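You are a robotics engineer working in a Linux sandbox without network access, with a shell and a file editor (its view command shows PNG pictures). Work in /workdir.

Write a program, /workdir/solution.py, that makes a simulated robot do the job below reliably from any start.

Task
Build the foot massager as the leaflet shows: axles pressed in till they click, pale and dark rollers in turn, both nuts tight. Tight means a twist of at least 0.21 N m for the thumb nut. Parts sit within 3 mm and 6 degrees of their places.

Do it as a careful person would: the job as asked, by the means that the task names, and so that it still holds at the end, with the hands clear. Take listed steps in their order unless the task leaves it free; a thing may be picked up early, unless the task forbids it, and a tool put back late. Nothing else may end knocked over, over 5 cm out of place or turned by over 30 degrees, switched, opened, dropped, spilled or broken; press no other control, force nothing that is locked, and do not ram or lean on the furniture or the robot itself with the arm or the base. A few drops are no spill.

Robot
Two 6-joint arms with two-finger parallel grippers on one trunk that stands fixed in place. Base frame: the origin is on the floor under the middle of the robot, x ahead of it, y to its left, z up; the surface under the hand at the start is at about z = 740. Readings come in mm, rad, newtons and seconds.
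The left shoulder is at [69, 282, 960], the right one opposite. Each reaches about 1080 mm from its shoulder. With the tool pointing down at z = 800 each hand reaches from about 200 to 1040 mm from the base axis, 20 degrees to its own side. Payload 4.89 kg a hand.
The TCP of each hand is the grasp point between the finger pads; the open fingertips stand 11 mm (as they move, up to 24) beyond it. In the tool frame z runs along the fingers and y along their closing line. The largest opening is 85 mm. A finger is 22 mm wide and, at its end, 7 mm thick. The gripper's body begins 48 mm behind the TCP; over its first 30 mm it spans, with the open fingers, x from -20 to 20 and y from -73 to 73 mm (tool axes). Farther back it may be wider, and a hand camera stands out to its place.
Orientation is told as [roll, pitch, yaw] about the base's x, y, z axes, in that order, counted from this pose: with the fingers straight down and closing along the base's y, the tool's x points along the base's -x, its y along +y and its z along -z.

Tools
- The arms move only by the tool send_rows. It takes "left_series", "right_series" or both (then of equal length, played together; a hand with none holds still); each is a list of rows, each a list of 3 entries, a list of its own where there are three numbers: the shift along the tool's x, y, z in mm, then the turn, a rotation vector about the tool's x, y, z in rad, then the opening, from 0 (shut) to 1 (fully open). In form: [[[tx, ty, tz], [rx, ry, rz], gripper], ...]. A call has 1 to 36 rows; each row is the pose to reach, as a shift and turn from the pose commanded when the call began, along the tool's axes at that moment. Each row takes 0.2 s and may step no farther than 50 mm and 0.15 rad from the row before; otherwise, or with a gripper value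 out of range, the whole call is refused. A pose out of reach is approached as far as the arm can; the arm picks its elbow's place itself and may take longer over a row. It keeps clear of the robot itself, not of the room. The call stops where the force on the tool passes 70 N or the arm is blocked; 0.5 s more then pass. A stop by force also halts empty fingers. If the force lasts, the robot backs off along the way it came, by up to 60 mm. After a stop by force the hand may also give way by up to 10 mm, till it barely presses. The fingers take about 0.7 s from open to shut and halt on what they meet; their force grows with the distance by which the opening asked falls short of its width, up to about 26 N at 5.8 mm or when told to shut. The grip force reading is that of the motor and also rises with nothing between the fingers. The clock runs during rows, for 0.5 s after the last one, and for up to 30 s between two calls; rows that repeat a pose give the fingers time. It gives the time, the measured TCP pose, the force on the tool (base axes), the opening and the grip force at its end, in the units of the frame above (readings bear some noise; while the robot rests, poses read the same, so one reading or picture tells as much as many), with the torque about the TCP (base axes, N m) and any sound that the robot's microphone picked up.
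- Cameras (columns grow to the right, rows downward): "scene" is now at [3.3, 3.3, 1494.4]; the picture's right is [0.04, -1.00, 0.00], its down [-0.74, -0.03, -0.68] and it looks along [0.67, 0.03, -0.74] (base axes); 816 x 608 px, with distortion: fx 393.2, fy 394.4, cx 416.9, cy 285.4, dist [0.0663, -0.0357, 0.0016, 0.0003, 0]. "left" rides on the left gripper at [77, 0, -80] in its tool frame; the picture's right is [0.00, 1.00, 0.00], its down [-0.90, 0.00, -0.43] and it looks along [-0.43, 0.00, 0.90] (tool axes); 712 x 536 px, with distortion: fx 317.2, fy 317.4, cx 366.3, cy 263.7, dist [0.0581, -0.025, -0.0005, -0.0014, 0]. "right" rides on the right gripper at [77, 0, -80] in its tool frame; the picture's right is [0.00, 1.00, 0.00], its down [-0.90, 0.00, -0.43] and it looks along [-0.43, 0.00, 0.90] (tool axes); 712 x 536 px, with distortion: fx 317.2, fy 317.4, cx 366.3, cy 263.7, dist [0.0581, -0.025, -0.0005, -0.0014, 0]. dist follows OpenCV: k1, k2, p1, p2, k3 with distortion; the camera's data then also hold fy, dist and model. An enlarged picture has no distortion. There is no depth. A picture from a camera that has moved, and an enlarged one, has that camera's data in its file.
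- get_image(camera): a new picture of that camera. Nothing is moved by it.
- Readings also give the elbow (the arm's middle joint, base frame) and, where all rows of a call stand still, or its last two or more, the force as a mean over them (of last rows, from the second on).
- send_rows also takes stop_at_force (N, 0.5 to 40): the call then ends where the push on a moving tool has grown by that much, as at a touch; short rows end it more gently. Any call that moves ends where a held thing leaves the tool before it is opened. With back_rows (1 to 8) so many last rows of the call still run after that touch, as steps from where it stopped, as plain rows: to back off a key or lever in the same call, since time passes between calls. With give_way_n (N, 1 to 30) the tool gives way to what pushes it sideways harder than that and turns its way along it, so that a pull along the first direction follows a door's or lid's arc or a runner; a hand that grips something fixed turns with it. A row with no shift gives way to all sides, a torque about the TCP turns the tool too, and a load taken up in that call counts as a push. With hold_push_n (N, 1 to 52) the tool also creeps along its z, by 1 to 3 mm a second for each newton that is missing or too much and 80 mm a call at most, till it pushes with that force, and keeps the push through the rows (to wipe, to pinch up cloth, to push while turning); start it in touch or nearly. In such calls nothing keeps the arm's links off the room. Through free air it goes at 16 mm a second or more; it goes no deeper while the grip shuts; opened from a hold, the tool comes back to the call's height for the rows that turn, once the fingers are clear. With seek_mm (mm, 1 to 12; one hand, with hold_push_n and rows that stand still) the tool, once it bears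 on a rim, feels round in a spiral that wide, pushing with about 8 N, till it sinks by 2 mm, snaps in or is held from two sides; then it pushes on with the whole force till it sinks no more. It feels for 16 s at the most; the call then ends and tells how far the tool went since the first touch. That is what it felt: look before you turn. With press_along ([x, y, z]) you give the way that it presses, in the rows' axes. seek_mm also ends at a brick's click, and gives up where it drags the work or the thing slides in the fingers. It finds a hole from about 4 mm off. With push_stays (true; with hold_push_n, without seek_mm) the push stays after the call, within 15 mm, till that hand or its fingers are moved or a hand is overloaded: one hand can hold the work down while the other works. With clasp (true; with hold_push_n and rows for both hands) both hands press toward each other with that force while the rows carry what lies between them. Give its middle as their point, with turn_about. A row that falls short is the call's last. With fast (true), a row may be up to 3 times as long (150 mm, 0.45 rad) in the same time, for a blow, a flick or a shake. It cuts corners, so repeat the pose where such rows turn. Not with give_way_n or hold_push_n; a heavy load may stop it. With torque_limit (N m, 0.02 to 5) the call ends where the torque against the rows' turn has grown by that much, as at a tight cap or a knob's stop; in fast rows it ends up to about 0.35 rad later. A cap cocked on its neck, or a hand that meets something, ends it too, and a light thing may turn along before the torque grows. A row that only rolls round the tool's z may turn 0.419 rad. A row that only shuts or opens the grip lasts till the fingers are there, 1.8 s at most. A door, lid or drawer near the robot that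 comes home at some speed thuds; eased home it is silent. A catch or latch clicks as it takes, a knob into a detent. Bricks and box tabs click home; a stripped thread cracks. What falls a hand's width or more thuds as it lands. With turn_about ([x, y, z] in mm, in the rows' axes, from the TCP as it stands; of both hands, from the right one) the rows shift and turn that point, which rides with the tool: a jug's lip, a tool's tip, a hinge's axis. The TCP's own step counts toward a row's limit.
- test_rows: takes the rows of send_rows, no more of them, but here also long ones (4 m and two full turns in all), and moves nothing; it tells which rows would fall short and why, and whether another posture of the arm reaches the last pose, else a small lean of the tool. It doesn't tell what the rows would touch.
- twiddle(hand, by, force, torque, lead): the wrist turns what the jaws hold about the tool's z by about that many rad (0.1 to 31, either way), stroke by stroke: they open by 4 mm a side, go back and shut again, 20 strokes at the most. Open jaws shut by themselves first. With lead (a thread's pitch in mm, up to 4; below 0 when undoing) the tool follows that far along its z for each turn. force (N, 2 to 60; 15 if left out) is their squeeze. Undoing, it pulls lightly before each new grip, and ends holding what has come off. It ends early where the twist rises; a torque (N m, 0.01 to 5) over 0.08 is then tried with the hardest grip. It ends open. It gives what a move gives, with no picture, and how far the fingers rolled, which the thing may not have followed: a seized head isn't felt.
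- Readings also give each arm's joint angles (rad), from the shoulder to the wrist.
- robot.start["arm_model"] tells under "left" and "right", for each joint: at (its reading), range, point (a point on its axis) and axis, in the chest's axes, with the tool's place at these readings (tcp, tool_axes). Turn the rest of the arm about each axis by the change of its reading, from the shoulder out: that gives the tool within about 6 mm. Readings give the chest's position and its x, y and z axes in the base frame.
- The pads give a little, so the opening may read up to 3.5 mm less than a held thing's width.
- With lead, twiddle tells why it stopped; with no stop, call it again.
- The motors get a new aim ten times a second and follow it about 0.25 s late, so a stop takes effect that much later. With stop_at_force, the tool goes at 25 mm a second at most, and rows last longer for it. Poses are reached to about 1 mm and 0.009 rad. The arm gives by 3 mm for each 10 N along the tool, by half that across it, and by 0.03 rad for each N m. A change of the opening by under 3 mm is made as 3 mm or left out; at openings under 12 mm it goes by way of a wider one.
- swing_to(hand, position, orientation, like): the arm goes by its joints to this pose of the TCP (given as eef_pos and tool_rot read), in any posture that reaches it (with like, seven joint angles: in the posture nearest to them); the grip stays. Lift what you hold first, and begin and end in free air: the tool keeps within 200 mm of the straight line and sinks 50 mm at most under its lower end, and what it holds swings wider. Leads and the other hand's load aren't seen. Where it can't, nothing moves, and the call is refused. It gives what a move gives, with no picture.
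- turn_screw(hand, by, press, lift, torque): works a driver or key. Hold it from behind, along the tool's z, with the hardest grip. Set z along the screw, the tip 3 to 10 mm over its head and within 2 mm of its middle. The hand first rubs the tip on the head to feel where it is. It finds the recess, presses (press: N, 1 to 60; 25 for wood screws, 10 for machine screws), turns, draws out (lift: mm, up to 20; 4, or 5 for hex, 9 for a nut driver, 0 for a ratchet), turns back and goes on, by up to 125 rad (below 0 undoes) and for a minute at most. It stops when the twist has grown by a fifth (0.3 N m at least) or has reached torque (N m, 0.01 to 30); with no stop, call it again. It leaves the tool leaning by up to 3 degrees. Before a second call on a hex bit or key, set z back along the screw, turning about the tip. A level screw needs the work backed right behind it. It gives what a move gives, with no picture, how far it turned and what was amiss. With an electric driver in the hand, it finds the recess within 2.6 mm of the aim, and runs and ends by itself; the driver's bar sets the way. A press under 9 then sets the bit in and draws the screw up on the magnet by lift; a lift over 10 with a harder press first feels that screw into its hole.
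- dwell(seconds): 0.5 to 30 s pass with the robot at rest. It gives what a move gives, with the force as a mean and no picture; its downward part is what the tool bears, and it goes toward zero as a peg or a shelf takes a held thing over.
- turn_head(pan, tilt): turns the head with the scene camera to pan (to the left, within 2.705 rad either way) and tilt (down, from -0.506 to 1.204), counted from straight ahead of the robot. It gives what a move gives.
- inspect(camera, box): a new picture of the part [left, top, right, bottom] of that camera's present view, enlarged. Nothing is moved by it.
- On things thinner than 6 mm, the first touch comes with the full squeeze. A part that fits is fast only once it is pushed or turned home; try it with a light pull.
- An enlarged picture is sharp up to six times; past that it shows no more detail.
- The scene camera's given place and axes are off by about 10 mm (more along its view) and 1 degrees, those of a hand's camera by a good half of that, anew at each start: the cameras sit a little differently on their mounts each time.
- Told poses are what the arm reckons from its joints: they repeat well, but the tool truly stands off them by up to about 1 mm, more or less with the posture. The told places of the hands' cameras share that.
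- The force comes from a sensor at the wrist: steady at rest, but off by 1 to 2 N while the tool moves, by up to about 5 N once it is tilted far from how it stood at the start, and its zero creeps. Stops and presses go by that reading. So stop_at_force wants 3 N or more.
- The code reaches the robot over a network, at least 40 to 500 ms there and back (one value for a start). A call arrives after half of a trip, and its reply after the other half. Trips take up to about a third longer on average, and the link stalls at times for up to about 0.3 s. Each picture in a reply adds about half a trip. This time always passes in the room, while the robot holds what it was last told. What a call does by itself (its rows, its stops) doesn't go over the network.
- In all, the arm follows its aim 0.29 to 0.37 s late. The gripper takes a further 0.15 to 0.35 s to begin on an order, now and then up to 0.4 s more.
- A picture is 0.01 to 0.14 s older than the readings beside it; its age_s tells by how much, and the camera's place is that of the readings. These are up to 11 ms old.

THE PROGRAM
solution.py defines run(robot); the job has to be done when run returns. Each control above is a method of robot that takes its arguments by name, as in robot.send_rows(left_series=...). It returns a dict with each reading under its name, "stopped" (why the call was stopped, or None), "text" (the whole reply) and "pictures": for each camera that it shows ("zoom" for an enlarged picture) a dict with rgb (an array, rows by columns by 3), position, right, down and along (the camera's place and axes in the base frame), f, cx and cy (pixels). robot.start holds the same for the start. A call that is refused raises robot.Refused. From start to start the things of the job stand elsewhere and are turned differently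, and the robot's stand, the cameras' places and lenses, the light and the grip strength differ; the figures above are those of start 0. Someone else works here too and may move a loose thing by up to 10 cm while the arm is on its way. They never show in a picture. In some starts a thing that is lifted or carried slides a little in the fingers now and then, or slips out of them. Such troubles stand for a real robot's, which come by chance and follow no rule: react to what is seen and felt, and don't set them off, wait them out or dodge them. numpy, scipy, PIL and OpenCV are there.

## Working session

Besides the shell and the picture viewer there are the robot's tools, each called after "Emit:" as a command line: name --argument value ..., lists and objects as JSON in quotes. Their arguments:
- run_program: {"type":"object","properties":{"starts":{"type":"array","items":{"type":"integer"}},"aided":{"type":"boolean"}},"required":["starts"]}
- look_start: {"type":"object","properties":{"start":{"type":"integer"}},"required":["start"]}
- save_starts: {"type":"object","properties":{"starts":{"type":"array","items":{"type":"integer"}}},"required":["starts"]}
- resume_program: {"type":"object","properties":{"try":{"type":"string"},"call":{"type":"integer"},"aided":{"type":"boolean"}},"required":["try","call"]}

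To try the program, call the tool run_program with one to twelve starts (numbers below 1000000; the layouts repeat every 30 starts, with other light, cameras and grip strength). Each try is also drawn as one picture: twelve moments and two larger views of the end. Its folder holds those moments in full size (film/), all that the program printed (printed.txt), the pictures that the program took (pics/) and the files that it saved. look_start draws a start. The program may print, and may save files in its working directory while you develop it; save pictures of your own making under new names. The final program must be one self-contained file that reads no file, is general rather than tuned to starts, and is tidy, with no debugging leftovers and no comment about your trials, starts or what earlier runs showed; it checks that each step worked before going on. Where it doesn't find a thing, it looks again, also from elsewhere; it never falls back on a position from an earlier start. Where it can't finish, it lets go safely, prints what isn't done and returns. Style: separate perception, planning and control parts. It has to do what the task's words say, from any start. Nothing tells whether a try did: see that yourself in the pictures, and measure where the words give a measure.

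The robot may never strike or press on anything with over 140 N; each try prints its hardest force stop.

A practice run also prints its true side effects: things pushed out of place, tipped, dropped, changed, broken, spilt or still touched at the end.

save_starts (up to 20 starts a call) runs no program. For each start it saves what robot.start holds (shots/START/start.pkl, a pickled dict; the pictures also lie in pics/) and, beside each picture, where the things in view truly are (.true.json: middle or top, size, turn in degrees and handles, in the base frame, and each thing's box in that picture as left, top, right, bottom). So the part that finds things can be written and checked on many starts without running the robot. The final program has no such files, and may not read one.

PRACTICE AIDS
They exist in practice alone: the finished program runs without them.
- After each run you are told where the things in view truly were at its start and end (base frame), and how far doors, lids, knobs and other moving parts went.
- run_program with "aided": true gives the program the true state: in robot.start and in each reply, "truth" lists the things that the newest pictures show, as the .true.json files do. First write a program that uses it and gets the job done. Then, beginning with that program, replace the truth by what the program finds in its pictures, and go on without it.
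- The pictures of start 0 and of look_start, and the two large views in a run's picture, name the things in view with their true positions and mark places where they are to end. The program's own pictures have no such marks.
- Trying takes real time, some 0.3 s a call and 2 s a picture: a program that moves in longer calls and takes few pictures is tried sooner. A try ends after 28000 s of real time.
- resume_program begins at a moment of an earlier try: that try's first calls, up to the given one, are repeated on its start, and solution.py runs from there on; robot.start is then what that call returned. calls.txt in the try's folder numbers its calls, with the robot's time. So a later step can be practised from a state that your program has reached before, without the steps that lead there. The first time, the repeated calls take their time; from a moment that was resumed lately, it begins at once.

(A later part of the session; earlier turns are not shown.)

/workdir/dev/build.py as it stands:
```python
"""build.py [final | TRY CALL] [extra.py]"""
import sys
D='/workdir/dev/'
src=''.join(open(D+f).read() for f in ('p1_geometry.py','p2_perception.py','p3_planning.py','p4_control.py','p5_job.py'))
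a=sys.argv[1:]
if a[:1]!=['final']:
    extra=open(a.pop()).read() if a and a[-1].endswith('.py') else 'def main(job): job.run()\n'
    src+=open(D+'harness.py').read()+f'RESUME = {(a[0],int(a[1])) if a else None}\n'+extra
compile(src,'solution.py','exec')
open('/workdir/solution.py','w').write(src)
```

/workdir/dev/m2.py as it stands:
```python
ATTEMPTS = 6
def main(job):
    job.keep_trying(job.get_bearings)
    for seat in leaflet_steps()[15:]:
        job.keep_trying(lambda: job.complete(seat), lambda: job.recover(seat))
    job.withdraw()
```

```bash
cd /workdir; cat dev/p4_control.py; cat dev/p3_planning.py
```

```text
# ======================================================================================================
# Control
# ======================================================================================================

THREAD_PITCH = 1.25


class Setback(Exception):
    """A step went otherwise than planned."""


class Arm:
    """One arm with its gripper and camera.

    Rows count from the pose last commanded, which the robot doesn't tell. `aim` follows it by dead reckoning
    and is drawn toward `tool`, the pose in which the latest picture was taken.
    """

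    def __init__(self, robot, side):
        self.robot, self.side = robot, side
        self.name = "left" if side == LEFT else "right"
        self.reply = robot.start
        self.opening = FULL_OPENING
        self.held = None            # a Part whose pose is in the tool frame
        self.sounds = ""
        self.correction = Pose()
        self.mounts = []
        self.reset_aim()

    def reading(self, name):
        return np.array(self.reply[f"{self.name}_{name}"])

    def measured(self):
        axes = Rotation.from_euler("xyz", self.reading("tool_rot")).as_matrix() @ POINTING_DOWN
        return Pose(self.reading("eef_pos"), axes)

    def reset_aim(self):
        self.aim = self.tool = self.measured()
        self.sightings = 1

    def load(self):
        return self.held.surface() if self.held else np.zeros((0, 3))

    # ------------------------------------------------------------------------------------------ pictures

    def view_of(self, picture):
        """A picture of this hand's camera as a view with the gripper masked."""
        view = View(picture, self.correction)
        mount = self.measured().inverse() @ view.told
        self.mounts.append(np.r_[mount.p, turn_vector(mount.R)])
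        mount = np.median(self.mounts, axis=0)
        self.tool = view.told @ Pose(mount[:3], turn(mount[3:])).inverse()
        view.cover(self.tool @ box for box in gripper_points(float(self.reading("width")))[:9])
        return view

    def look(self):
        view = self.view_of(self.robot.get_image(camera=self.name)["pictures"][self.name])
        self.sightings += 1
        shift, twist = self.tool.p - self.aim.p, turn_vector(self.tool.R @ self.aim.R.T)
        gain = 1.0 if np.linalg.norm(shift) > 1.5 else 0.5
        self.aim = Pose(self.aim.p + gain * shift, turn(max(1 / self.sightings, 0.15) * twist) @ self.aim.R)
        return view

    def look_closely(self, view, points):
        """An enlarged picture of the part of the present view that shows the points."""
        pixels = view.project(points)
        size = np.minimum(view.size, view.size * max(((np.ptp(pixels, axis=0) + 16) / view.size).max(), 1 / 5))
        corner = np.clip((pixels.min(0) + pixels.max(0) - size) / 2, 0, view.size - size)
        box = [int(value) for value in (*corner, *(corner + size))]
        return self.view_of(self.robot.inspect(camera=self.name, box=box)["pictures"]["zoom"])

    # --------------------------------------------------------------------------------------------- moves

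    def _rows(self, poses):
        steps = [self.aim.inverse() @ pose for pose in poses]
        return {f"{self.name}_series": [[step.p.tolist(), turn_vector(step.R).tolist(), self.opening / FULL_OPENING]
                                        for step in steps]}

    def _path(self, corners, step=45.0):
        poses = [self.aim]
        for corner in corners:
            for pose in line(self.side, poses[-1], corner, step) + [corner]:
                poses += line(self.side, poses[-1], within_reach(self.side, pose), step + 4.0, 0.148)
        return poses[1:]

    def take_reply(self, reply):
        self.reply = reply
        self.sounds += str(reply.get("heard", ""))

    def _follow(self, poses, **options):
        """Sends poses in as few calls as may be. Returns why the robot stopped early, or None."""
        while poses:
            turned = np.cumsum([np.linalg.norm(turn_vector(a.R.T @ b.R)) for a, b in zip([self.aim] + poses, poses)])
            count = min(36, int((turned < 2.9).sum()))
            self.take_reply(self.robot.send_rows(**self._rows(poses[:count]), **options))
            if self.reply["stopped"]:
                return self.reply["stopped"]
            self.aim, poses = poses[count - 1], poses[count:]
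        return None

    def check_hold(self):
        if self.held and self.opening == 0 and abs(self.reading("width") - self.held.kind.width) > 4.0:
            name, self.held = self.held.kind.name, None
            raise Setback(f"the {name} is not in the hand")

    def reaches(self, *corners):
        path = self._path(corners, step=150.0)
        return "every row is in reach" in self.robot.test_rows(**self._rows(path[::-(1 + len(path) // 20)][::-1]))

    def move(self, *corners):
        """Goes through free air."""
        if not corners:
            return
        stop = self._follow(self._path(corners))
        if stop or np.linalg.norm(self.measured().p - self.aim.p) > 8.0:
            self.reset_aim()
            self.check_hold()
            raise Setback(f"the {self.name} hand was held up: {stop or 'out of reach'}")
        self.check_hold()

    def feel(self, goal, force=6.0, step=5.0):
        """Goes slowly straight to a pose and stops at a touch. Returns how far short of it the hand is."""
        start = self.aim
        stop = self._follow(self._path([goal], step), stop_at_force=force)
        if stop:
            way = unit(goal.p - start.p)
            self.aim = goal.shifted(way * ((self.measured().p - goal.p) @ way))
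            if "as much as was asked" not in stop:
                self.reset_aim()
                self.set_jaws(self.opening)
        self.check_hold()
        return float(np.linalg.norm(goal.p - self.aim.p)) if stop else 0.0

    def set_jaws(self, opening):
        self.opening = min(opening, FULL_OPENING)
        if self._follow([self.aim]):
            self.reset_aim()

    def let_go(self):
        """Opens the jaws a little and draws them off what they were round."""
        self.held = None
        self.set_jaws(max(self.opening, float(self.reading("width")) + 9.0))
        self.move(self.aim.backed(APPROACH))

    def seek(self):
        """Feels round in a small spiral until the held part sinks into place."""
        self.take_reply(self.robot.send_rows(**self._rows([self.aim] * 3), hold_push_n=8.0, seek_mm=3.0))
        self.reset_aim()
        self.check_hold()

    def twiddle(self, by, torque):
        """Screws down the nut between the jaws, which end open. Returns whether the twist stopped it."""
        self.held = None
        self.take_reply(self.robot.twiddle(hand=self.name, by=by, force=15.0, torque=torque, lead=THREAD_PITCH))
        self.reset_aim()
        self.opening = float(self.reading("width"))
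        return bool(self.reply["stopped"])

    def resists(self, torque):
        """Whether what is between the jaws bears that twist within a small turn."""
        self.set_jaws(0.0)
        stop = self._follow([self.aim @ Pose(R=turn(Z * a)) for a in np.arange(1, 16) * 0.02], torque_limit=torque)
        self.reset_aim()
        return "torque grew" in (stop or "")


# ======================================================================================================
# Planning
# ======================================================================================================

SKY = TABLE + RAIL_HEIGHT + ROD_TOP + NUT.length + 12.0     # over everything but the leaflet
LOW = BOARD + 28.0                                          # the least height at which a part is carried
ROOMY, TIGHT = 10.0, 2.5                                    # gaps round the gripper: all it wants, the least it needs
STEEPEST = np.radians(57.0)                                 # the tool's largest lean
JAW_MARGIN = 14.0                                           # how much wider than a part the jaws open to take it
APPROACH = 45.0                                             # how far from a grasp the hand stops to look


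@dataclass
class Scene:
    """What is known of the table."""
    middle: np.ndarray
    rail: Pose
    ground: Ground
    fixed: np.ndarray = field(default_factory=lambda: np.zeros((0, 3)))     # points on the leaflet and the stands
    loose: list = field(default_factory=list)
    built: list = field(default_factory=list)

    def side_of(self, point):
        return LEFT if point[1] > self.middle[1] else RIGHT

    def missing(self, kind):
        return kind.count - sum(thing.kind is kind for thing in self.loose + self.built)

    def pieces(self):
        things = [(self.rail, assembly_shape(self.built))] + [(part.pose, part.kind.shape) for part in self.loose]
        return [pose @ piece for pose, shape in things for piece in shape.pieces()]

    def obstacles(self, without=None):
        return np.vstack([self.rail @ assembly_shape(self.built).surface(), self.fixed]
                         + [part.surface() for part in self.loose if part is not without])


class Checker:
    """Tests poses of one hand against the scene as it is now."""

    def __init__(self, scene, side, without=None):
        self.side = side
        self.points = scene.obstacles(without)
        self.tree = cKDTree(self.points)
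        self.floor = scene.ground.floor()

    def gap(self, tools, opening, limit=ROOMY):
        """The least gap between hand or wrist and the obstacles, up to `limit`; below zero where they meet."""
        low, high = gripper_boxes(opening).transpose(1, 0, 2)[:, :, None]
        least = limit
        for tool in tools:
            local = tool.inverse() @ self.points
            local = local[((local > low.min(0) - limit) & (local < high.max(0) + limit)).all(1)]
            balls = wrist_balls(self.side, tool)
            wrist = min(self.tree.query(balls)[0].min(), balls[:, 2].min() - BOARD) - WRIST_RADIUS
            least = min(np.maximum(low - local, local - high).max(2).min(initial=least), wrist)
            if least < TIGHT:
                break
        return least

    def passes(self, tool, opening, load, margin=18.0):
        """Whether the hand and its load, given as points in the tool frame, are well clear of everything."""
        return min([self.gap([tool], opening, margin), *self.tree.query(tool @ load)[0]]) >= margin

    def off_the_floor(self, tool, kind):
        """The same pose, raised if the fingers would touch the table or a board while they work on a part."""
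        points = tool @ np.vstack(gripper_points(kind.width + JAW_MARGIN) + gripper_points(kind.width))
        return tool.shifted(max(0.0, 1.5 - (points[:, 2] - self.floor(points)).min()) * Z)


def strain(side, tool):
    """How awkward a pose is for the arm; infinite where it can't reach or turn that far."""
    twist = abs(tool_yaw(side, tool) - arm_plane(side, tool)[1])
    if twist > 2.8 or any((within_reach(side, pose).p != pose.p).any() for pose in (tool, tool.backed(APPROACH))):
        return np.inf
    return 0.3 * twist ** 2 + 3.0 * (np.pi - tool.tilt)


def way_out(tool):
    """Poses on the way by which open fingers leave a part, or come to it: along the tool, then upright."""
    return [tool.backed(by) for by in (0.0, 15.0, 30.0)] + [tool.backed(APPROACH).shifted(up * Z) for up in (0, 35, 70)]


def pitch_of(grip):
    """The angle about the closing line between the fingers and a held part; above 0 its top leans to the camera."""
    return float(np.arctan2(grip.axis[0], -grip.axis[2]))


def fits_seat(kind, grip):
    """Whether a part held like this can go to its seat without being taken anew."""
    if kind.slender:
        pad = grip.inverse() @ (fingertip(kind.width) * Z)
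        return -STEEPEST < pitch_of(grip) < 0.3 and pad[2] > kind.length / 2 - 45.0
    return abs(pitch_of(grip)) < 0.3 and abs(grip.p[0]) < (25.0 if kind is COVER else 7.0)


def tipping(kind, grip):
    """The tool's pitch that sets a held part down, as nearly upright as can be, and the part's tilt then."""
    gripper = np.vstack(gripper_points(kind.width + JAW_MARGIN))
    surface, pitch = grip @ kind.shape.surface(), pitch_of(grip)
    tilts = {AXLE: (90,), SLEEVE: (90, 0), COVER: (0,)}.get(kind, (0, 10, 20, 90, 180))
    for tilt in np.radians(tilts):
        for lean in sorted((wrap(pitch - tilt), wrap(pitch + tilt)), key=abs):
            up = (POINTING_DOWN @ turn(Y * lean))[2]
            if abs(lean) < STEEPEST and (surface @ up).min() - (gripper @ up).min() < 5.0:
                return lean, tilt
    return None


@dataclass
class Grasp:
    part: Part
    side: int
    grip: Pose      # the part in the tool frame
    cost: float

    @property
    def tool(self):
        return self.part.pose @ self.grip.inverse()


def holds(kind, straight):
    """Poses of the tool in a part's frame with the fingertips 6 mm past a point of it: straight on, or all others."""
    if kind is COVER:
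        points, rolls = [(x, 0.0, 1.0) for x in (0, 15, -15, 60, -60, 90, -90, 118, -118)], (0.0, np.pi)
    else:
        heights = (kind.length / 2 - 20.0, 0.0) if kind.slender else (0.5,)
        points, rolls = [(0.0, 0.0, z) for z in heights], np.arange(24) * np.pi / 12
    pitches = np.radians([0] + [sign * angle for angle in (20, 35, 45, 55, 70, 90, 125, 145, 179) for sign in (1, -1)])
    for point in points:
        for roll in rolls:
            for pitch in pitches:
                if straight == (pitch == 0 and point in points[:3 if kind is COVER else 1]):
                    axes = turn(Z * roll) @ POINTING_DOWN @ turn(Y * pitch)
                    yield Pose(point, axes).backed(fingertip(kind.width) - 6.0)


def bite(kind, grip):
    """How long a stretch of the part's side lies between the pads."""
    local = grip @ (span(kind.length / 2 - 1.0, 1.0)[:, None] * Z)
    across = 0.0 if kind is COVER else np.abs(local[:, 0])
    return int(((across < 11.0) & (local[:, 2] < fingertip(kind.width))).sum())


def plan_grasps(scene, part, side, straight):
    """The grasps of a loose part that touch nothing else and lead on to its seat or to a better way of lying."""
    kind, checker = part.kind, Checker(scene, side, without=part)
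    opening, lying = kind.width + JAW_MARGIN, part.pose.tilt > 1.2
    ends = (np.eye(3), turn(Y * np.pi))[:2 if kind.reversible and lying else 1]
    grasps = []
    for tool in (part.pose @ Pose(R=end) @ hold for hold in holds(kind, straight) for end in ends):
        if np.pi - tool.tilt > STEEPEST or abs(tool.R[2, 1]) > (0.1 if lying else 0.8) or strain(side, tool) == np.inf:
            continue
        height, tool = tool.p[2], checker.off_the_floor(tool, kind)
        grip = tool.inverse() @ part.pose
        if bite(kind, grip) < 8:
            continue
        grip = upright_grip(kind, grip)
        cost = strain(side, tool) + 0.3 * (tool.p[2] - height) + np.linalg.norm(tool.p - scene.rail.p) / 200
        if not fits_seat(kind, grip):
            way_down = tipping(kind, grip)
            if way_down is None:
                continue
            cost += 15.0 + 10.0 * way_down[1] + 0.03 * abs(grip.p[0])
        elif kind is COVER:
            cost += 0.3 * abs(grip.p[0])
        gap = checker.gap(way_out(tool) + [tool.shifted(up * Z) for up in (25, 60)], opening)
        if gap >= TIGHT:
            grasps.append(Grasp(part, side, tool.inverse() @ part.pose, cost + ROOMY - gap))
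    return grasps


def upright_grip(kind, grip):
    """The same grip; of a part whose ends are alike, the end toward the palm counts as its top."""
    return grip @ Pose(R=turn(Y * np.pi)) if kind.reversible and grip.axis[2] > 0 else grip


def plan_set_down(scene, side, kind, grip, near):
    """Poses of the tool that leave a held part on bare table where it is easy to take again, best first."""
    lean, tilt = tipping(kind, grip) or (0.0, np.pi)
    checker, room = Checker(scene, side), scene.ground.room()
    surface = grip @ kind.shape.surface()
    beside = cKDTree(checker.points[checker.points[:, 2] < SKY][:, :2])
    spots = scene.middle[:2] + lattice(np.arange(-220.0, 160.0, 10.0), span(560.0, 10.0))
    spots = spots[(room(spots) > kind.width / 2 + 20.0) & (side * (spots[:, 1] - scene.middle[1]) > -60.0)]
    wish = np.linalg.norm(spots - near.p[:2], axis=1) + 3.0 * np.maximum(0.0, 110.0 - beside.query(spots)[0])
    wish += 2.0 * np.maximum(0.0, 70.0 - room(spots)) * (kind is not COVER)
    plans = []
    for index in np.argsort(wish)[:400]:
        for yaw in tool_yaw(side, near) + (span(0.3, 0.1) if kind is COVER else np.arange(12) * np.pi / 6):
            axes = turn(Z * yaw) @ POINTING_DOWN @ turn(Y * lean)
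            tool = Pose([*(spots[index] - (axes @ grip.p)[:2]), TABLE - (surface @ axes[2]).min()], axes)
            footprint = tool @ surface
            if room(footprint).min() < 10.0 or beside.query(footprint[:, :2])[0].min() < 10.0:
                continue
            tool = checker.off_the_floor(tool, kind)
            again = Pose((tool @ grip).p + 18.0 * Z, turn(Z * yaw) @ POINTING_DOWN)
            cost = wish[index] / 30 + strain(side, tool) - 4.0 * side * (tool @ grip).axis[1] + 4.0 * abs(yaw - tool_yaw(side, near)) * (kind is COVER)
            if cost < np.inf and checker.gap(way_out(tool) + [again], kind.width + JAW_MARGIN) > 6.0:
                plans.append((cost, tool))
        if len(plans) > 20:
            break
    return [tool for _, tool in sorted(plans, key=lambda plan: plan[0])]


def seating_pose(seat, rail, grip, axes):
    """The tool's pose with the held part in its seat, turned as little as possible from the given axes."""
    axes = swing(axes @ grip.axis, rail.axis) @ axes
    if seat.kind is COVER:
        axes = turn(Z * wrap(2 * (rail.heading - Pose(R=axes @ grip.R).heading)) / 2) @ axes
    return Pose((rail @ seat.pose).p - axes @ grip.p, axes)


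def viewing_pose(seat, seated):
    """A pose over the seat from which the camera sees past the held part to where it goes."""
    level = unit(seated.R[:, 1] * (1, 1, 0))
    if seat.kind is COVER:
        return seated.shifted((seat.stroke + 25.0) * Z - 75.0 * np.sign(level[0]) * level)
    toward_camera = unit(seated.R[:, 0] * (1, 1, 0))
    return seated.shifted((seat.stroke + 28.0) * Z - (15.0 if seat.kind.slender else 28.0) * toward_camera)


@dataclass
class Placement:
    seated: Pose
    short: float    # how far over its seat the part has to be let go, for the hand's sake
    cost: float


def plan_placements(scene, side, seat, grip):
    """The ways to bring a held part into its seat, best first."""
    kind, checker = seat.kind, Checker(scene, side)
    opening = kind.width + 8.0
    along = scene.rail.heading + np.arange(2 if kind is COVER else 24) * np.pi / (1 if kind is COVER else 12)
    plans = []
    for yaw in along:
        seated = seating_pose(seat, scene.rail, grip, turn(Z * yaw) @ POINTING_DOWN @ turn(Y * pitch_of(grip)))
        if strain(side, seated) == np.inf:
            continue
        gap, short = checker.gap([viewing_pose(seat, seated)], opening), None
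        for lift in np.arange(seat.stroke + 10.0, -4.0, -4.0).clip(0.0):
            here = checker.gap([seated.shifted(lift * Z)], opening)
            if min(gap, here) < TIGHT:
                break
            gap, short = min(gap, here), lift
        if short is None or short > (seat.stroke - 25.0 if kind in (PALE, DARK) else 0.0):
            continue
        gap = min(gap, checker.gap(way_out(seated.shifted(short * Z)), opening))
        if gap >= TIGHT:
            skew = abs(seated.R[:, 1] @ scene.rail.R[:, 0])
            plans.append(Placement(seated, short, strain(side, seated) + 0.3 * short + ROOMY - gap + 4.0 * skew ** 2))
    return sorted(plans, key=lambda plan: plan.cost)


def steadying_poses(rail, side):
    """Grips across the end of the drilled rail on a hand's own side, leaning away from the other hand."""
    outward, yaw = side * rail.R[:, 0], rail.heading + np.pi * (side == LEFT)
    pad = rail @ (side * 112.0, 0.0, COVER_TOP - RAIL_HEIGHT / 2)
    return [Pose(pad, tool_axes(yaw, -np.cos(lean) * Z - np.sin(lean) * outward)).backed(fingertip(RAIL_WIDTH) - 6.0)
            for lean in (0.3, 0.15, 0.0)]


def turning_pose(rail, seat, height, yaw):
    """The tool's pose for turning a nut whose middle is at that height."""
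    middle = rail @ seat.pose
    return Pose((*middle.p[:2], max(height, middle.p[2])), tool_axes(yaw)).backed(fingertip(NUT.width) - 7.0)


def line(side, start, end, step=45.0, angle=0.14):
    """Poses from one to another, no farther apart than a row may step."""
    first, last = tool_yaw(side, start), tool_yaw(side, end)
    tilt = turn_vector(swing(start.axis, end.axis))
    count = int(np.ceil(max(np.linalg.norm(end.p - start.p) / step,
                            (abs(last - first) + 1.6 * np.linalg.norm(tilt)) / angle, 1.0)))
    return [Pose(start.p + t * (end.p - start.p), tool_axes(first + t * (last - first), turn(t * tilt) @ start.axis))
            for t in np.arange(1, count + 1) / count]


def route(scene, side, start, goal, opening, load):
    """Corners of a way up and across to a place over the goal. `load` is what is held, as points in the tool frame.

    An empty hand goes over everything. A load is carried no higher than need be, so that it can't fall far.
    """
    checker, floor = Checker(scene, side), LOW if len(load) else SKY
    bulk = np.vstack(gripper_points(0.0) + gripper_points(FULL_OPENING) + [load])
    way = [start] + line(side, start, Pose([*goal.p[:2], start.p[2]], goal.R), step=25.0)
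    needed = []
    for tool in way:
        hang = -min((bulk @ tool.R[2]).min(), wrist_balls(side, tool)[:, 2].min() - tool.p[2] - WRIST_RADIUS)
        heights = np.arange(floor, SKY + 110.0, 12.0) + hang
        blocked = [not checker.passes(tool.at_height(z), opening, load) for z in heights[:-1]]
        needed.append(heights[np.flatnonzero([True] + blocked)[-1]])
    needed[-1] = max(needed[-1], goal.p[2])
    corners, height = [], start.p[2]
    for index, tool in enumerate(way[:-1]):
        if max(needed[index:index + 2]) > height + 1.0:
            corners += [tool.at_height(height)] if index else []
            height = max(needed[index:index + 4]) if len(load) else max(needed)
            corners.append(tool.at_height(height))
    return corners + [goal.at_height(height)]


def calibration_poses(middle):
    return [Pose(middle + (x, 0.0, z), tool_axes(yaw, turn(Y * pitch) @ -Z)) for x, z, yaw, pitch in
            ((40, 210, 0.0, 0.0), (0, 210, 1.2, 0.0), (0, 230, 0.0, 0.35), (0, 210, -1.2, 0.0))]


def survey_poses(middle, side, wide):
    """Where a hand looks from to see its half of the table; a wide survey adds the far corners."""
    places = [(40, 130, 280, 0.0), (160, 300, 290, 0.0), (130, 450, 270, -0.9), (10, 440, 270, 0.0)]
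    if wide:
        places += [(-90, 400, 260, 0.0), (-70, 90, 260, 0.0), (60, 0, 280, -1.3), (250, 420, 300, 0.0)]
    return [Pose(middle + (x, side * y, z), tool_axes(side * yaw)) for x, y, z, yaw in places]


def parking_pose(middle, side):
    return Pose((450.0, middle[1] + side * 480.0, 1050.0), tool_axes(0.0))
```

```bash
cd /workdir; sed -n 1,280p dev/p2_perception.py
```

```text
# ======================================================================================================
# Perception
# ======================================================================================================

class Camera:
    """The projection that goes with a picture."""

    def __init__(self, picture, correction=Pose()):
        axes = np.column_stack([picture[name] for name in ("right", "down", "along")])
        self.told = Pose(picture["position"], Rotation.from_matrix(axes).as_matrix())
        self.pose = self.told @ correction
        self.focal = np.array([picture["f"], picture.get("fy", picture["f"])])
        self.centre = np.array([picture["cx"], picture["cy"]])
        self.dist = np.array(picture.get("dist", np.zeros(5)), float)
        self.size = np.array(picture["rgb"].shape[1::-1])

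    def project(self, points):
        local = (np.asarray(points) - self.pose.p) @ self.pose.R
        depth = np.maximum(local[..., 2], 1e-3)
        x, y = np.clip(local[..., 0] / depth, -20, 20), np.clip(local[..., 1] / depth, -20, 20)
        if self.dist.any():
            k1, k2, p1, p2, k3 = self.dist
            r2 = np.minimum(x * x + y * y, 2.5)
            gain = 1 + r2 * (k1 + r2 * (k2 + r2 * k3))
            x, y = (x * gain + 2 * p1 * x * y + p2 * (r2 + 2 * x * x),
                    y * gain + 2 * p2 * x * y + p1 * (r2 + 2 * y * y))
        return np.stack([x, y], -1) * self.focal + self.centre

    def rays(self, pixels):
        matrix = np.array([[self.focal[0], 0, self.centre[0]], [0, self.focal[1], self.centre[1]], [0, 0, 1]])
        flat = cv2.undistortPoints(np.asarray(pixels, float).reshape(-1, 1, 2), matrix, self.dist)[:, 0]
        return unit(np.column_stack([flat, np.ones(len(flat))]) @ self.pose.R.T)

    def pixels_per_mm(self, point):
        return self.focal[0] / max((point - self.pose.p) @ self.pose.axis, 30.0)


class View(Camera):
    """A picture with its projection, and a mask of the pixels that nothing is known to cover."""

    DIRECTIONS = 8

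    def __init__(self, picture, correction=Pose()):
        super().__init__(picture, correction)
        self.rgb = np.ascontiguousarray(picture["rgb"])
        self.smooth = cv2.GaussianBlur(self.rgb.astype(np.float32), (0, 0), 0.7)
        self.free = np.zeros(self.rgb.shape[:2], np.uint8)
        self.free[3:-3, 3:-3] = 1
        self._edge_maps, self._colour_maps = {}, {}

    def cover(self, pieces):
        """Marks convex things, each given by points on it, as standing in the way."""
        for points in pieces:
            points = points[(points - self.pose.p) @ self.pose.axis > 10]
            if len(points) > 2:
                hull = cv2.convexHull(self.project(points).round().astype(np.int32))
                cv2.fillConvexPoly(self.free, hull, 0)
                cv2.polylines(self.free, [hull], True, 0, 3)

    def cells(self, pixels, shrink=1):
        """Row and column indices of pixels, held inside a picture that is `shrink` times smaller."""
        index = np.clip((pixels + 0.5) / shrink, 0, self.size // shrink - 1).astype(int)
        return index[..., 1], index[..., 0]

    def shows(self, points):
        return self.free[self.cells(self.project(points))] > 0

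    def outline(self, shape, pose):
        """A shape's visible edges: points, pixels, picture normals, signs, and pixels moved per mm in space."""
        points, outward, tangent, sign = shape.outline(pose.inverse() @ self.pose.p)
        points = pose @ points
        pixels = self.project(points)
        slope = np.stack([self.project(points + 0.05 * axis) - pixels for axis in np.eye(3)], -1) / 0.05
        along, out = (np.einsum("nij,nj->ni", slope, v @ pose.R.T) for v in (tangent, outward))
        normal = unit(along[:, ::-1] * (1, -1))
        normal *= np.where((normal * out).sum(1) < 0, -1, 1)[:, None]
        return points, pixels, normal, sign, np.einsum("ni,nij->nj", normal, slope)

    def crossings(self, pixels, normal, sign, reach):
        """The picture's edges along each normal, up to `reach` pixels away: their offsets and strengths."""
        steps = span(reach + 1.5, 0.5)
        profile = 0.0
        for aside in (-1.2, 0.0, 1.2):
            line = (pixels + aside * normal[:, ::-1] * (1, -1))[:, None] + steps[:, None] * normal[:, None]
            profile = profile + cv2.remap(self.smooth, line.astype(np.float32), None, cv2.INTER_LINEAR,
                                          borderMode=cv2.BORDER_REPLICATE) / 3
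        change = profile[:, 2:] - profile[:, :-2]
        size = np.sqrt((change ** 2).mean(2)) * (sign[:, None] * change.sum(2) >= 0)
        before, here, after = size[:, :-2], size[:, 1:-1], size[:, 2:]
        peak = (here > before) & (here >= after)
        offset = steps[2:-2] + peak * 0.25 * (after - before) / np.maximum(2 * here - before - after, 1e-6)
        return offset, peak * edge_strength(here, profile[:, 2:-2].mean(2))

    def edge_maps(self, shrink):
        """For each direction, how well an edge across it lies near each pixel of the shrunken picture."""
        if shrink not in self._edge_maps:
            width, height = self.size // shrink
            small = cv2.resize(self.smooth[:height * shrink, :width * shrink], (width, height),
                               interpolation=cv2.INTER_AREA)
            gx, gy = (cv2.Sobel(small, cv2.CV_32F, dx, 1 - dx) / 8 for dx in (1, 0))
            xx, xy, yy = ((a * b).mean(2) for a, b in ((gx, gx), (gx, gy), (gy, gy)))
            strength = edge_strength(np.sqrt(xx + yy) / 1.5, small.mean(2))
            facing = np.arctan2(2 * xy, xx - yy) / 2
            maps = np.array([cv2.GaussianBlur(strength * np.cos(facing - k * np.pi / self.DIRECTIONS) ** 8, (0, 0), 0.8)
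                             for k in range(self.DIRECTIONS)])
            self._edge_maps[shrink] = (maps - 0.5 * np.roll(maps, self.DIRECTIONS // 2, 0)).astype(np.float16)
        return self._edge_maps[shrink]

    def colour_map(self, kind):
        """Where the picture has the colour of a kind of part, or of the bare table (kind None)."""
        if not self._colour_maps:
            self._colour_maps = classify_colours(self.smooth, self.free)
        return self._colour_maps[kind]


def edge_strength(change, brightness):
    contrast = (change / (brightness + 40.0)) ** 2
    return contrast / (contrast + 0.014 ** 2)


def classify_colours(rgb, free):
    """Masks of the parts' colours, after balancing the picture on the grey table."""
    top = rgb.max(2)
    grey = (free > 0) & (top > 90) & (rgb.min(2) > 0.72 * top)
    red, green, blue = np.moveaxis(rgb / (np.median(rgb[grey], 0) if grey.any() else 160.0), 2, 0)
    light = (red + green + blue) / 3
    warmth = (red - blue) / np.maximum(red, 0.05)
    yellow = (green - blue) / np.maximum(red - blue, 0.02)
    wood = (warmth > 0.14) & (yellow > 0.4) & (yellow < 0.75) & (light > 0.4)
    masks = {None: (warmth < 0.12) & (light > 0.5),
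             SLEEVE: light < 0.42,
             NUT: ((warmth > 0.15) & (yellow > 0.65)) | ((warmth > 0.56) & (yellow > 0.42)) | (rgb[..., 1] > 232),
             DARK: (warmth > 0.1) & (yellow < 0.42) & (light < 0.85),
             PALE: (warmth > 0.12) & (warmth < 0.36) & (yellow > 0.55) & (yellow < 0.7) & (light > 0.8),
             AXLE: wood, COVER: wood}
    return {kind: mask.astype(np.uint8) for kind, mask in masks.items()}


def scan(shape, axes, places, views, tolerance):
    """How well the shape, with these axes, matches the views' edges at each of some nearby places."""
    middle = Pose(places.mean(0), axes)
    total, seen, wanted = np.zeros(len(places)), np.zeros(len(places)), 0
    for view in views:
        points, _, normal, _, _ = view.outline(shape, middle)
        stride = 1 + len(points) // 90
        points, normal = points[::stride], normal[::stride]
        shrink = max(1, round(view.pixels_per_mm(middle.p) * tolerance / 1.5))
        direction = np.round(np.arctan2(normal[:, 1], normal[:, 0]) / np.pi * View.DIRECTIONS).astype(int)
        pixels = view.project((places - middle.p)[:, None] + points)
        free = view.free[view.cells(pixels)]
        match = view.edge_maps(shrink)[(direction % View.DIRECTIONS, *view.cells(pixels, shrink))]
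        total += (match * free).sum(1, dtype=float)
        seen += free.sum(1)
        wanted = max(wanted, len(points))
    return total / (seen + 0.3 * wanted + 1)


def best_match(shape, candidates, views, tolerance):
    """The best of some candidates, each a set of axes with its places."""
    scores = [scan(shape, axes, places, views, tolerance) for axes, places in candidates]
    best = int(np.argmax([score.max() for score in scores]))
    return Pose(candidates[best][1][np.argmax(scores[best])], candidates[best][0])


@dataclass
class Match:
    pose: Pose
    support: float      # the share of the visible outline that lies on edges of the pictures
    seen: float         # the share of the outline that was in sight, in the best of the views


def fit(shape, start, views, spread, reach=3.0, axes=np.eye(3), expected=None):
    """Pulls a shape's outline onto the edges of the views.

    `spread` tells how far the pose is likely to lie from `expected` (or from `start`): three shifts and
    three turns along `axes`. `reach` is how far from the outline edges are looked for.
    """
    expected = start if expected is None else expected
    frame = np.kron(np.eye(2), axes)
    stiffness = frame @ np.diag(1.0 / np.square(spread)) @ frame.T
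    pose, support, seen = start, 0.0, 0.0
    for window in (reach, min(reach, 1.5), 0.8):
        terms, seen = [], 0.0
        for view in views:
            points, pixels, normal, sign, slope = view.outline(shape, pose)
            keep = view.free[view.cells(pixels)] > 0
            if keep.sum() < 8:
                continue
            seen = max(seen, keep.mean())
            scale = np.linalg.norm(slope[keep], axis=1, keepdims=True)
            push = slope[keep] / scale
            offset, strength = view.crossings(pixels[keep], normal[keep], sign[keep],
                                              max(2.5, window * np.median(scale)))
            terms.append((np.hstack([push, np.cross(points[keep] - pose.p, push)]), offset / scale, strength,
                          0.7 / scale, min(1.0, 30.0 / keep.sum())))
        if not terms:
            return Match(start, 0.0, 0.0)
        prior = np.r_[expected.p - pose.p, turn_vector(expected.R @ pose.R.T)]
        step = np.zeros(6)
        for blur in np.geomspace(window / 2, window / 5, 6):
            matrix, vector, hits = stiffness.copy(), stiffness @ prior, []
            for jacobian, offset, strength, grain, share in terms:
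                width = np.maximum(blur, grain)
                pull = strength * np.exp(-0.5 * ((offset - (jacobian @ step)[:, None]) / width) ** 2)
                total = pull.sum(1) + 1e-9
                weight = share * total / (total + 0.3) / np.maximum(width[:, 0], 0.25) ** 2
                matrix += (jacobian.T * weight) @ jacobian
                vector += jacobian.T @ (weight * (pull * offset).sum(1) / total)
                hits.append((strength * (np.abs(offset - (jacobian @ step)[:, None]) < np.maximum(1.3 * grain, 0.4))).max(1))
            step = np.linalg.solve(matrix, vector)
        pose = Pose(pose.p + step[:3], turn(step[3:]) @ pose.R)
        support = float(np.concatenate(hits).mean())
    return Match(pose, support, seen)


def colour_share(kind, pose, views):
    """The share of a part's visible bulk that has its colour."""
    points = pose @ (kind.shape.surface() * (0.7, 0.7, 0.9))
    samples = np.concatenate([view.colour_map(kind)[view.cells(view.project(points))][view.shows(points)]
                              for view in views])
    return float(samples.mean()) if len(samples) else 0.0


# ---------------------------------------------------------------------------------------------- the rails

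LEVEL = (30.0, 30.0, 1.0, 0.002, 0.002, 0.3)      # spread of something that stands flat at a known height


def dark_spots(view, height, radius):
    """Places on a level plane where the view shows a round dark spot of about that radius."""
    xs, ys = np.arange(250.0, 1100.0), np.arange(-700.0, 700.0)
    pixels = view.project(lattice(xs, ys, [height])).reshape(len(xs), len(ys), 2).astype(np.float32)
    plan = np.log(cv2.remap(view.smooth.mean(2), pixels, None, cv2.INTER_LINEAR) + 20.0)
    size = 2 * int(radius * 1.8) + 1
    depth = cv2.morphologyEx(plan, cv2.MORPH_BLACKHAT, cv2.getStructuringElement(cv2.MORPH_ELLIPSE, (size, size)))
    mask = (depth > 0.35) & (view.free[view.cells(pixels)] > 0)
    _, _, stats, centres = cv2.connectedComponentsWithStats(mask.astype(np.uint8))
    sides, area = stats[:, 2:4], stats[:, 4]
    is_round = (sides.min(1) > radius) & (sides.max(1) < 3 * radius) & (area > 0.55 * sides.prod(1))
    return centres[is_round][:, ::-1] + (xs[0], ys[0])


def find_rail(shape, views):
    """Looks for a rail anywhere in the views, going by pairs of holes one seat apart."""
    height, pitch = TABLE + RAIL_HEIGHT, AXLE_SEATS[2]
    best = Match(Pose(), 0.0, 0.0)
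    for view in views:
        spots = dark_spots(view, height, 6.0)
        for a, b in lattice(range(len(spots)), range(len(spots))).astype(int):
            line = spots[b] - spots[a]
            if abs(np.linalg.norm(line) - pitch) < 5.0:
                guess = Pose([*spots[a], height], turn(Z * np.arctan2(line[1], line[0])))
                match = fit(shape, guess, [view], (30, 30, 8, 0.01, 0.01, 0.3))
                if match.seen > 0.5 and match.support * holes_agree(shape, match.pose, view) > best.support:
                    best = Match(match.pose, match.support * holes_agree(shape, match.pose, view), match.seen)
    return best


def holes_agree(shape, pose, view):
    """1 if the rail's ends look as that shape has them, bored through or not; else a half."""
    ends = pose @ [(x, y, 0.0) for x in ROD_SEATS for y in (0.0, 12.0, -12.0)]
    tone = view.smooth[view.cells(view.project(ends))].mean(1).reshape(2, 3)
    bored = (tone[:, 0] < 0.55 * tone[:, 1:].mean(1))[view.shows(ends[::3])]
    return 1.0 if len(bored) and bored.all() == (shape is DRILLED_RAIL) else 0.5


def track_level(shape, pose, views, along, across, twist):
    """Finds a rail that stands flat again, up to these shifts and this twist from where it was."""
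    step = max(1.0, across / 30)
    places = pose @ lattice(span(along, step), span(across, step), [0.0])
    candidates = [(turn(Z * a) @ pose.R, places) for a in span(twist, step / 100)]
    return fit(shape, best_match(shape, candidates, views, max(step, 1.2)), views, LEVEL, reach=step + 1.0)


def sight_holes(views, rails):
    """The rails' holes that show clearly, each as (view, index of the rail, place along it, pixel)."""
    sightings = []
    for view in views:
```

```bash
cd /workdir; sed -n 280,540p dev/p2_perception.py; cat dev/t4.py
```

```text
    for view in views:
        for index, (shape, holes, rough) in enumerate(rails):
            near = track_level(shape, rough, [view], 24.0, 24.0, 0.05)
            pose = fit(shape, near.pose, [view], (30, 30, 8, 0.01, 0.01, 0.3)).pose
            for x, radius in holes:
                match = fit(hole(radius), pose @ Pose(x * X), [view], (3, 3, 0.01, 1e-4, 1e-4, 1e-4), reach=2.0)
                if match.seen == 1.0 and match.support > 0.75:
                    sightings.append((view, index, x, view.project(match.pose.p)))
    return sightings


def calibrate(views, rails):
    """Finds how a hand camera really sits on its mount, from views of the rails' holes, and corrects the views.

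    `rails` lists (shape, holes, rough pose). Returns the correction, the rails' poses and the misfit in pixels.
    """
    sightings = sight_holes(views, rails)

    def unpack(values):
        height = TABLE + RAIL_HEIGHT + values[6]
        return (Pose(values[:3], turn(values[3:6])),
                [Pose([x, y, height], turn(Z * heading)) for x, y, heading in values[7:].reshape(-1, 3)])

    def misfit(values):
        correction, poses = unpack(values)
        for view in views:
            view.pose = view.told @ correction
        errors = [view.project(poses[index] @ (x * X)) - pixel for view, index, x, pixel in sightings]
        return np.concatenate(errors + [0.1 * values[:7] / (8, 8, 8, 0.02, 0.02, 0.02, 0.5)])

    guess = np.r_[np.zeros(7), np.ravel([(*rough.p[:2], rough.heading) for _, _, rough in rails])]
    result = least_squares(misfit, guess, loss="soft_l1", f_scale=0.3, x_scale="jac")
    errors = misfit(result.x)[:-7]
    covered = all(sum(view is s[0] for s in sightings) >= 3 for view in views)
    return *unpack(result.x), float(np.percentile(np.abs(errors), 85)) if covered else np.inf


# ---------------------------------------------------------------------------------------- the loose parts

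def resting_axes(kind, upright):
    """The ways in which a kind of part may be found: standing, or else also leaning, lying and upside down."""
    ways = [np.eye(3)]
    tilts = (90,) if kind.slender else (22, 45, 90) if kind.reversible else (22, 45, 90, 135, 158, 180)
    for tilt in np.radians(() if upright else tilts):
        circle = np.pi if kind.reversible and tilt > 1.5 else 2 * np.pi
        count = max(1, round(circle * np.sin(tilt) * max(kind.length / 12, kind.width / 9)))
        ways += [turn(Z * a) @ turn(Y * tilt) for a in np.linspace(0, circle, count, endpoint=False)]
    return ways


def coloured(kind, places, views):
    """Which places have the kind's colour about them in most of the views that show them."""
    votes, seen = np.zeros(len(places)), np.zeros(len(places))
    for view in views:
        size = max(3, int(0.7 * kind.width * view.pixels_per_mm(places.mean(0))))
        share = cv2.blur(view.colour_map(kind).astype(np.float32), (size, size))
        cells = view.cells(view.project(places))
        votes += (share[cells] > 0.25) & (view.free[cells] > 0)
        seen += view.free[cells]
    return (votes >= 2) & (votes >= 0.65 * seen)


def guess_parts(kind, views, area, upright, wanted):
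    """Rough poses at which the views look most like that kind of part. `area` is (x range, y range)."""
    step = 3.0 if kind.slender and not upright else 2.0
    spots = lattice(*(np.arange(*sorted(limits), step) for limits in area))
    surface, gates, guesses = kind.shape.surface(), {}, []
    for axes in resting_axes(kind, upright):
        for floor in (BOARD, TABLE):
            height = floor - (surface @ axes[2]).min()
            level = round(height / 4)
            if level not in gates:
                gates[level] = spots[coloured(kind, np.insert(spots, 2, height, axis=1), views)]
            tiles = (gates[level] // 160) @ (100, 1)
            for tile in np.unique(tiles):
                places = np.insert(gates[level][tiles == tile], 2, height, axis=1)
                scores = scan(kind.shape, axes, places, views, step)
                for _ in range(wanted):
                    best = int(np.argmax(scores))
                    guesses.append((scores[best], Pose(places[best], axes)))
                    scores[np.linalg.norm(places - places[best], axis=1) < kind.width] = 0.0
    return [pose for score, pose in sorted(guesses, key=lambda guess: -guess[0]) if score > 0.12][:12 + 6 * wanted]


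def is_there(kind, match, views):
    return match.support > 0.55 and match.seen > 0.4 and colour_share(kind, match.pose, views) > 0.25


def resting_pose(kind, pose):
    """The same part in axes whose y is level; one that stands all but straight is taken to stand straight."""
    axis = -pose.axis if kind.reversible and pose.axis[2] < 0 else pose.axis
    tilt = angle_between(axis, Z)
    if np.sin(tilt) < 0.09:
        tilt = np.pi * round(tilt / np.pi)
    return Pose(pose.p, turn(Z * np.arctan2(axis[1], axis[0])) @ turn(Y * tilt))


def find_parts(kind, views, area, upright, wanted):
    """At most `wanted` loose parts of a kind; they are then masked in the views."""
    tilt = 0.05 if kind.slender else 0.2
    matches = [fit(kind.shape, guess, views, (5, 5, 5, tilt, tilt, tilt))
               for guess in guess_parts(kind, views, area, upright, wanted)]
    parts = []
    for match in sorted(matches, key=lambda m: -m.support):
        apart = all(np.linalg.norm(match.pose.p - part.pose.p) > 14.0 for part in parts)
        if len(parts) < wanted and apart and is_there(kind, match, views):
            parts.append(Part(kind, resting_pose(kind, match.pose)))
            for view in views:
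                view.cover(match.pose @ piece for piece in kind.shape.pieces())
    return parts


def confirm_part(part, view):
    """A loose part's pose as a close view shows it, or None if it is no longer about there."""
    kind, pose = part.kind, part.pose
    flat = np.sin(pose.tilt) < 0.01
    places = pose.p + lattice(span(8.0, 1.0), span(8.0, 1.0), [0.0])
    spread = (5.0, 5.0, 1.0, *[0.005 if flat else 0.04] * 2, 0.04)
    match = fit(kind.shape, best_match(kind.shape, [(pose.R, places)], [view], 1.2), [view], spread, reach=2.0)
    if not is_there(kind, match, [view]):
        return None
    return Pose(match.pose.p, pose.R) if flat and kind is not COVER else match.pose


class Ground:
    """A map of the table top that tells bare table from boards."""

    STEP = 4.0

    def __init__(self, middle):
        self.xs, self.ys = np.arange(300.0, 1100.0, self.STEP), middle[1] + span(680.0, self.STEP)
        self.spots = lattice(self.xs, self.ys)
        self.seen, self.bare, self.board = np.zeros((3, len(self.spots)), bool)

    def update(self, views, y_range):
        within = (self.spots[:, 1] >= min(y_range)) & (self.spots[:, 1] <= max(y_range))
        for mask, height, colour in ((self.bare, TABLE, None), (self.board, BOARD, AXLE)):
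            points = np.insert(self.spots, 2, height, axis=1)
            seen = np.array([view.shows(points) for view in views]) & within
            agree = np.array([view.colour_map(colour)[view.cells(view.project(points))] for view in views]) * seen
            mask[seen.any(0)] = (agree.sum(0) > 0.6 * seen.sum(0))[seen.any(0)]
            self.seen |= seen.any(0)

    def _cells(self, points):
        index = np.round((points[:, :2] - self.spots[0]) / self.STEP).astype(int)
        return tuple(np.clip(index, 0, (len(self.xs) - 1, len(self.ys) - 1)).T)

    def _image(self, mask):
        return mask.reshape(len(self.xs), len(self.ys)).astype(np.uint8)

    def boards(self):
        """The boards without specks and holes, as a mask."""
        solid = cv2.morphologyEx(self._image(self.board), cv2.MORPH_OPEN, np.ones((3, 3), np.uint8))
        return cv2.morphologyEx(solid, cv2.MORPH_CLOSE, np.ones((17, 17), np.uint8))

    def floor(self):
        """A function that gives the height of the floor under points."""
        heights = np.where(cv2.dilate(self.boards(), np.ones((2, 2), np.uint8)), BOARD, TABLE)
        return lambda points: heights[self._cells(points)]

    def room(self):
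        """A function that gives the distance of points from the nearest board or table edge."""
        bare = self._image(self.bare)
        hidden = cv2.morphologyEx(bare, cv2.MORPH_CLOSE, np.ones((41, 41), np.uint8)) & self._image(~self.seen)
        table = cv2.morphologyEx(bare | hidden, cv2.MORPH_CLOSE, np.ones((5, 5), np.uint8))
        distance = cv2.distanceTransform(table & (1 - self.boards()), cv2.DIST_L2, 3) * self.STEP
        return lambda points: distance[self._cells(points)]


def find_leaflet(view_pairs):
    """Points on the leaning leaflet, from print that shows in both pictures of a pair; none if it isn't seen."""
    sift, matcher, cloud = cv2.SIFT_create(1500), cv2.BFMatcher(), [np.zeros((0, 3))]
    for first, second in view_pairs:
        (keys_a, marks_a), (keys_b, marks_b) = (
            sift.detectAndCompute(cv2.cvtColor(v.rgb, cv2.COLOR_RGB2GRAY), v.free) for v in (first, second))
        if min(len(keys_a), len(keys_b)) < 10:
            continue
        pairs = [m for m, rival in matcher.knnMatch(marks_a, marks_b, k=2) if m.distance < 0.8 * rival.distance]
        if not pairs:
            continue
        a, b = first.rays([keys_a[m.queryIdx].pt for m in pairs]), second.rays([keys_b[m.trainIdx].pt for m in pairs])
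        base, across = second.pose.p - first.pose.p, np.cross(a, b)
        depth = (np.cross(base, b) * across).sum(1) / np.maximum((across ** 2).sum(1), 1e-9)
        cloud.append((first.pose.p + depth[:, None] * a)[(np.abs(unit(across) @ base) < 1.5) & (depth > 50)])
    cloud = np.vstack(cloud)
    cloud = cloud[(cloud[:, 2] > TABLE + 15) & (cloud[:, 2] < TABLE + 300)]
    best = (0, None, None)
    for heading, lean in lattice(span(0.6, 0.015), np.arange(0.3, 0.7, 0.02)):
        axes = turn(Z * heading) @ turn(Y * lean)
        depth = np.sort(cloud @ axes[:, 0])
        counts = np.searchsorted(depth, depth + 5.0) - np.arange(len(depth))
        if len(depth) and counts.max() > best[0]:
            best = (counts.max(), axes, depth[np.argmax(counts)] + 2.5)
    count, axes, depth = best
    if count < 20:
        return np.zeros((0, 3))
    across = (cloud @ axes)[np.abs(cloud @ axes[:, 0] - depth) < 2.5, 1]
    foot = (TABLE - depth * axes[2, 0]) / axes[2, 2]
    half = max(np.ptp(across) / 2 + 20.0, LEAFLET_WIDTH - np.ptp(across) / 2)
    return lattice([depth], (across.min() + across.max()) / 2 + span(half, 8.0), foot + np.arange(0, 305, 8.0)) @ axes.T


# ------------------------------------------------------------------------------------------ the held part

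def locate_held(kind, grip, tool, views):
    """Measures a part between the fingers. `grip` is its last known pose in the tool frame."""
    expected = tool @ grip
    down = tool.R.T @ -Z
    slides = lattice(span(4.0, 1.0), [0.0], span(3.0, 1.0))
    slides = np.unique(np.round(np.vstack([slides + s * down * (1, 0, 1) for s in (0.0, 6.0, 12.0)])), axis=0)
    pad = fingertip(kind.width) - 8.0
    reach = max(np.abs(kind.shape.surface()).max(), 20.0)
    candidates = []
    for pitch in span(0.3, 1.5 / reach):
        pose = tool @ Pose(pad * Z, turn(Y * pitch)) @ grip.shifted(-pad * Z)
        candidates.append((pose.R, pose.p + slides @ tool.R.T))
    spread = (4.0, 1.0, 5.0, 0.015, 0.1, 0.015)
    unmoved = fit(kind.shape, expected, views, spread, reach=1.5, axes=tool.R)
    moved = fit(kind.shape, best_match(kind.shape, candidates, views, 1.0), views, spread, reach=1.5, axes=tool.R)
    return moved if moved.support > unmoved.support + 0.02 else unmoved


# ------------------------------------------------------------------------------------------- the assembly

def assembly_shape(built):
    return sum((seat.shape for seat in built), ROD_RAIL)


def track_assembly(built, pose, views):
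    """The rod rail's pose, looked for at its last pose, along itself and then all round; None if it doesn't show."""
    whole = assembly_shape(built)
    rigid = sum((seat.shape if seat.kind in (AXLE, COVER) else seat.shape.unseen() for seat in built), ROD_RAIL)
    start, best = Pose([*pose.p[:2], TABLE + RAIL_HEIGHT], turn(Z * pose.heading)), Match(pose, 0.0, 0.0)
    for along, across, twist in ((4.0, 4.0, 0.03), (110.0, 3.0, 0.02), (20.0, 20.0, 0.15), (120.0, 120.0, 0.7)):
        if across > 4.0 and best.support > 0.76:
            break
        rough = track_level(whole, start, views[:1], along, across, twist)
        match = fit(rigid, rough.pose, views, (0.7, 0.7, 0.5, 0.001, 0.001, 0.005), reach=1.0)
        if rough.support > 0.5 and rough.seen > 0.15 and match.support > best.support + 0.04:
            best = match
    return best.pose if best.support > 0.6 else None


def seated_match(seat, built, rail, views):
    """How the views show a part in its seat, among what else is built. A nut may still be high on its rod."""
    others = assembly_shape([other for other in built if other != seat]).unseen()
    matches = [fit(seat.kind.shape + others.at(-seat.x, -seat.z - lift), rail @ seat.pose.shifted(lift * Z), views,
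                   (0.7, 0.7, 1.0, 0.01, 0.01, 0.005), reach=1.5)
               for lift in ((0.0, 2.0, 4.0, 6.0, 8.0) if seat.kind is NUT else (0.0,))]
    return max(matches, key=lambda match: match.support)
"""offline access to a run's pictures: shots(run) -> list of dict(call, view, zoom, job, after)"""
import sys,os,re,json,glob,pickle,time
D='/workdir/dev/'
exec(''.join(open(D+f).read() for f in ('p1_geometry.py','p2_perception.py','p3_planning.py','p4_control.py','p5_job.py')))
np.set_printoptions(precision=2,suppress=True,linewidth=190)
sys.path.insert(0,'/workdir'); from montage import montage
KIND_BY_NAME = {k.name: k for k in KINDS + (COVER,)}
class _U(pickle.Unpickler):
    def persistent_load(s, pid): return KIND_BY_NAME[pid[1]] if pid[0] == 'kind' else globals()[pid[1]] if pid[0] == 'class' else None
def restore(run,call): return _U(open(f'/workdir/runs/{run}/state/{call}.pkl','rb')).load()
def pic(f):
    d=json.load(open(f[:-4]+'.json')); d['rgb']=cv2.imread(f)[:,:,::-1].copy(); return d
def index(run):
    """call -> (file, zoom file, width, hand, next log word)"""
    files=sorted(glob.glob(f'/workdir/runs/{run}/pics/*.png'),key=lambda f:int(os.path.basename(f).split('_')[0]))
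    files=[f for f in files if not os.path.basename(f).startswith('000') and 'scene' not in f]
    if not os.path.exists(f'/workdir/runs/{run}/pics/000_left.png'): files=files[1:]
    L=open(f'/workdir/runs/{run}/log.txt').read().split('\n'); w={'l':85.,'r':85.}; out={}; k=0; h='r'
    for i,l in enumerate(L):
        m=re.match(r'  #\d+ [\d.]+ \w+ (l|r) .* w ([\d.]+)',l)
        if m: h=m[1]; w[h]=float(m[2])
        m=re.match(r'  #(\d+) look',l)
        if m and k<len(files):
            f=files[k]; k+=1; z=None
            if k<len(files) and 'zoom' in files[k]: z=files[k]; k+=1
            hand='left' if 'left' in f else 'right'
            out[int(m[1])]=(f,z,w[hand[0]],hand,(L[i+1].split() or [''])[0])
    return out
def state_at(run,call):
    cs=sorted(int(os.path.basename(f)[:-4]) for f in glob.glob(f'/workdir/runs/{run}/state/*.pkl'))
    return restore(run,max([c for c in cs if c<call] or cs[:1]))
def view(job,f,width,hand):
    arm=job.arms[LEFT if hand=='left' else RIGHT]; v=View(pic(f),arm.correction); m=np.median(arm.mounts,axis=0)
    v.tool=v.told@Pose(m[:3],turn(m[3:])).inverse(); v.cover(v.tool@b for b in gripper_points(width)[:9]); return v
def draw(v,items,scale=1):
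    im=v.rgb[:,:,::-1].copy(); im[v.free==0]=im[v.free==0]//2+np.array([60,0,0],np.uint8)
    im=cv2.resize(im,None,fx=scale,fy=scale,interpolation=cv2.INTER_CUBIC)
    for shape,pose in items:
        p,u,n,s,sl=v.outline(shape,pose)
        if not len(u): continue
        off,st=v.crossings(u,n,s,2.5); hit=(st*(np.abs(off)<np.maximum(.9,.4*np.linalg.norm(sl,axis=1,keepdims=True)))).max(1)
        for q,h in zip(u,hit): cv2.circle(im,tuple(np.round((q+.5)*scale-.5).astype(int).tolist()),1,(0,255,0) if h>.5 else (0,0,255),-1)
    return im
```

```bash
cd /workdir; python3 dev/build.py dev/m2.py
```

```text
(no output)
```

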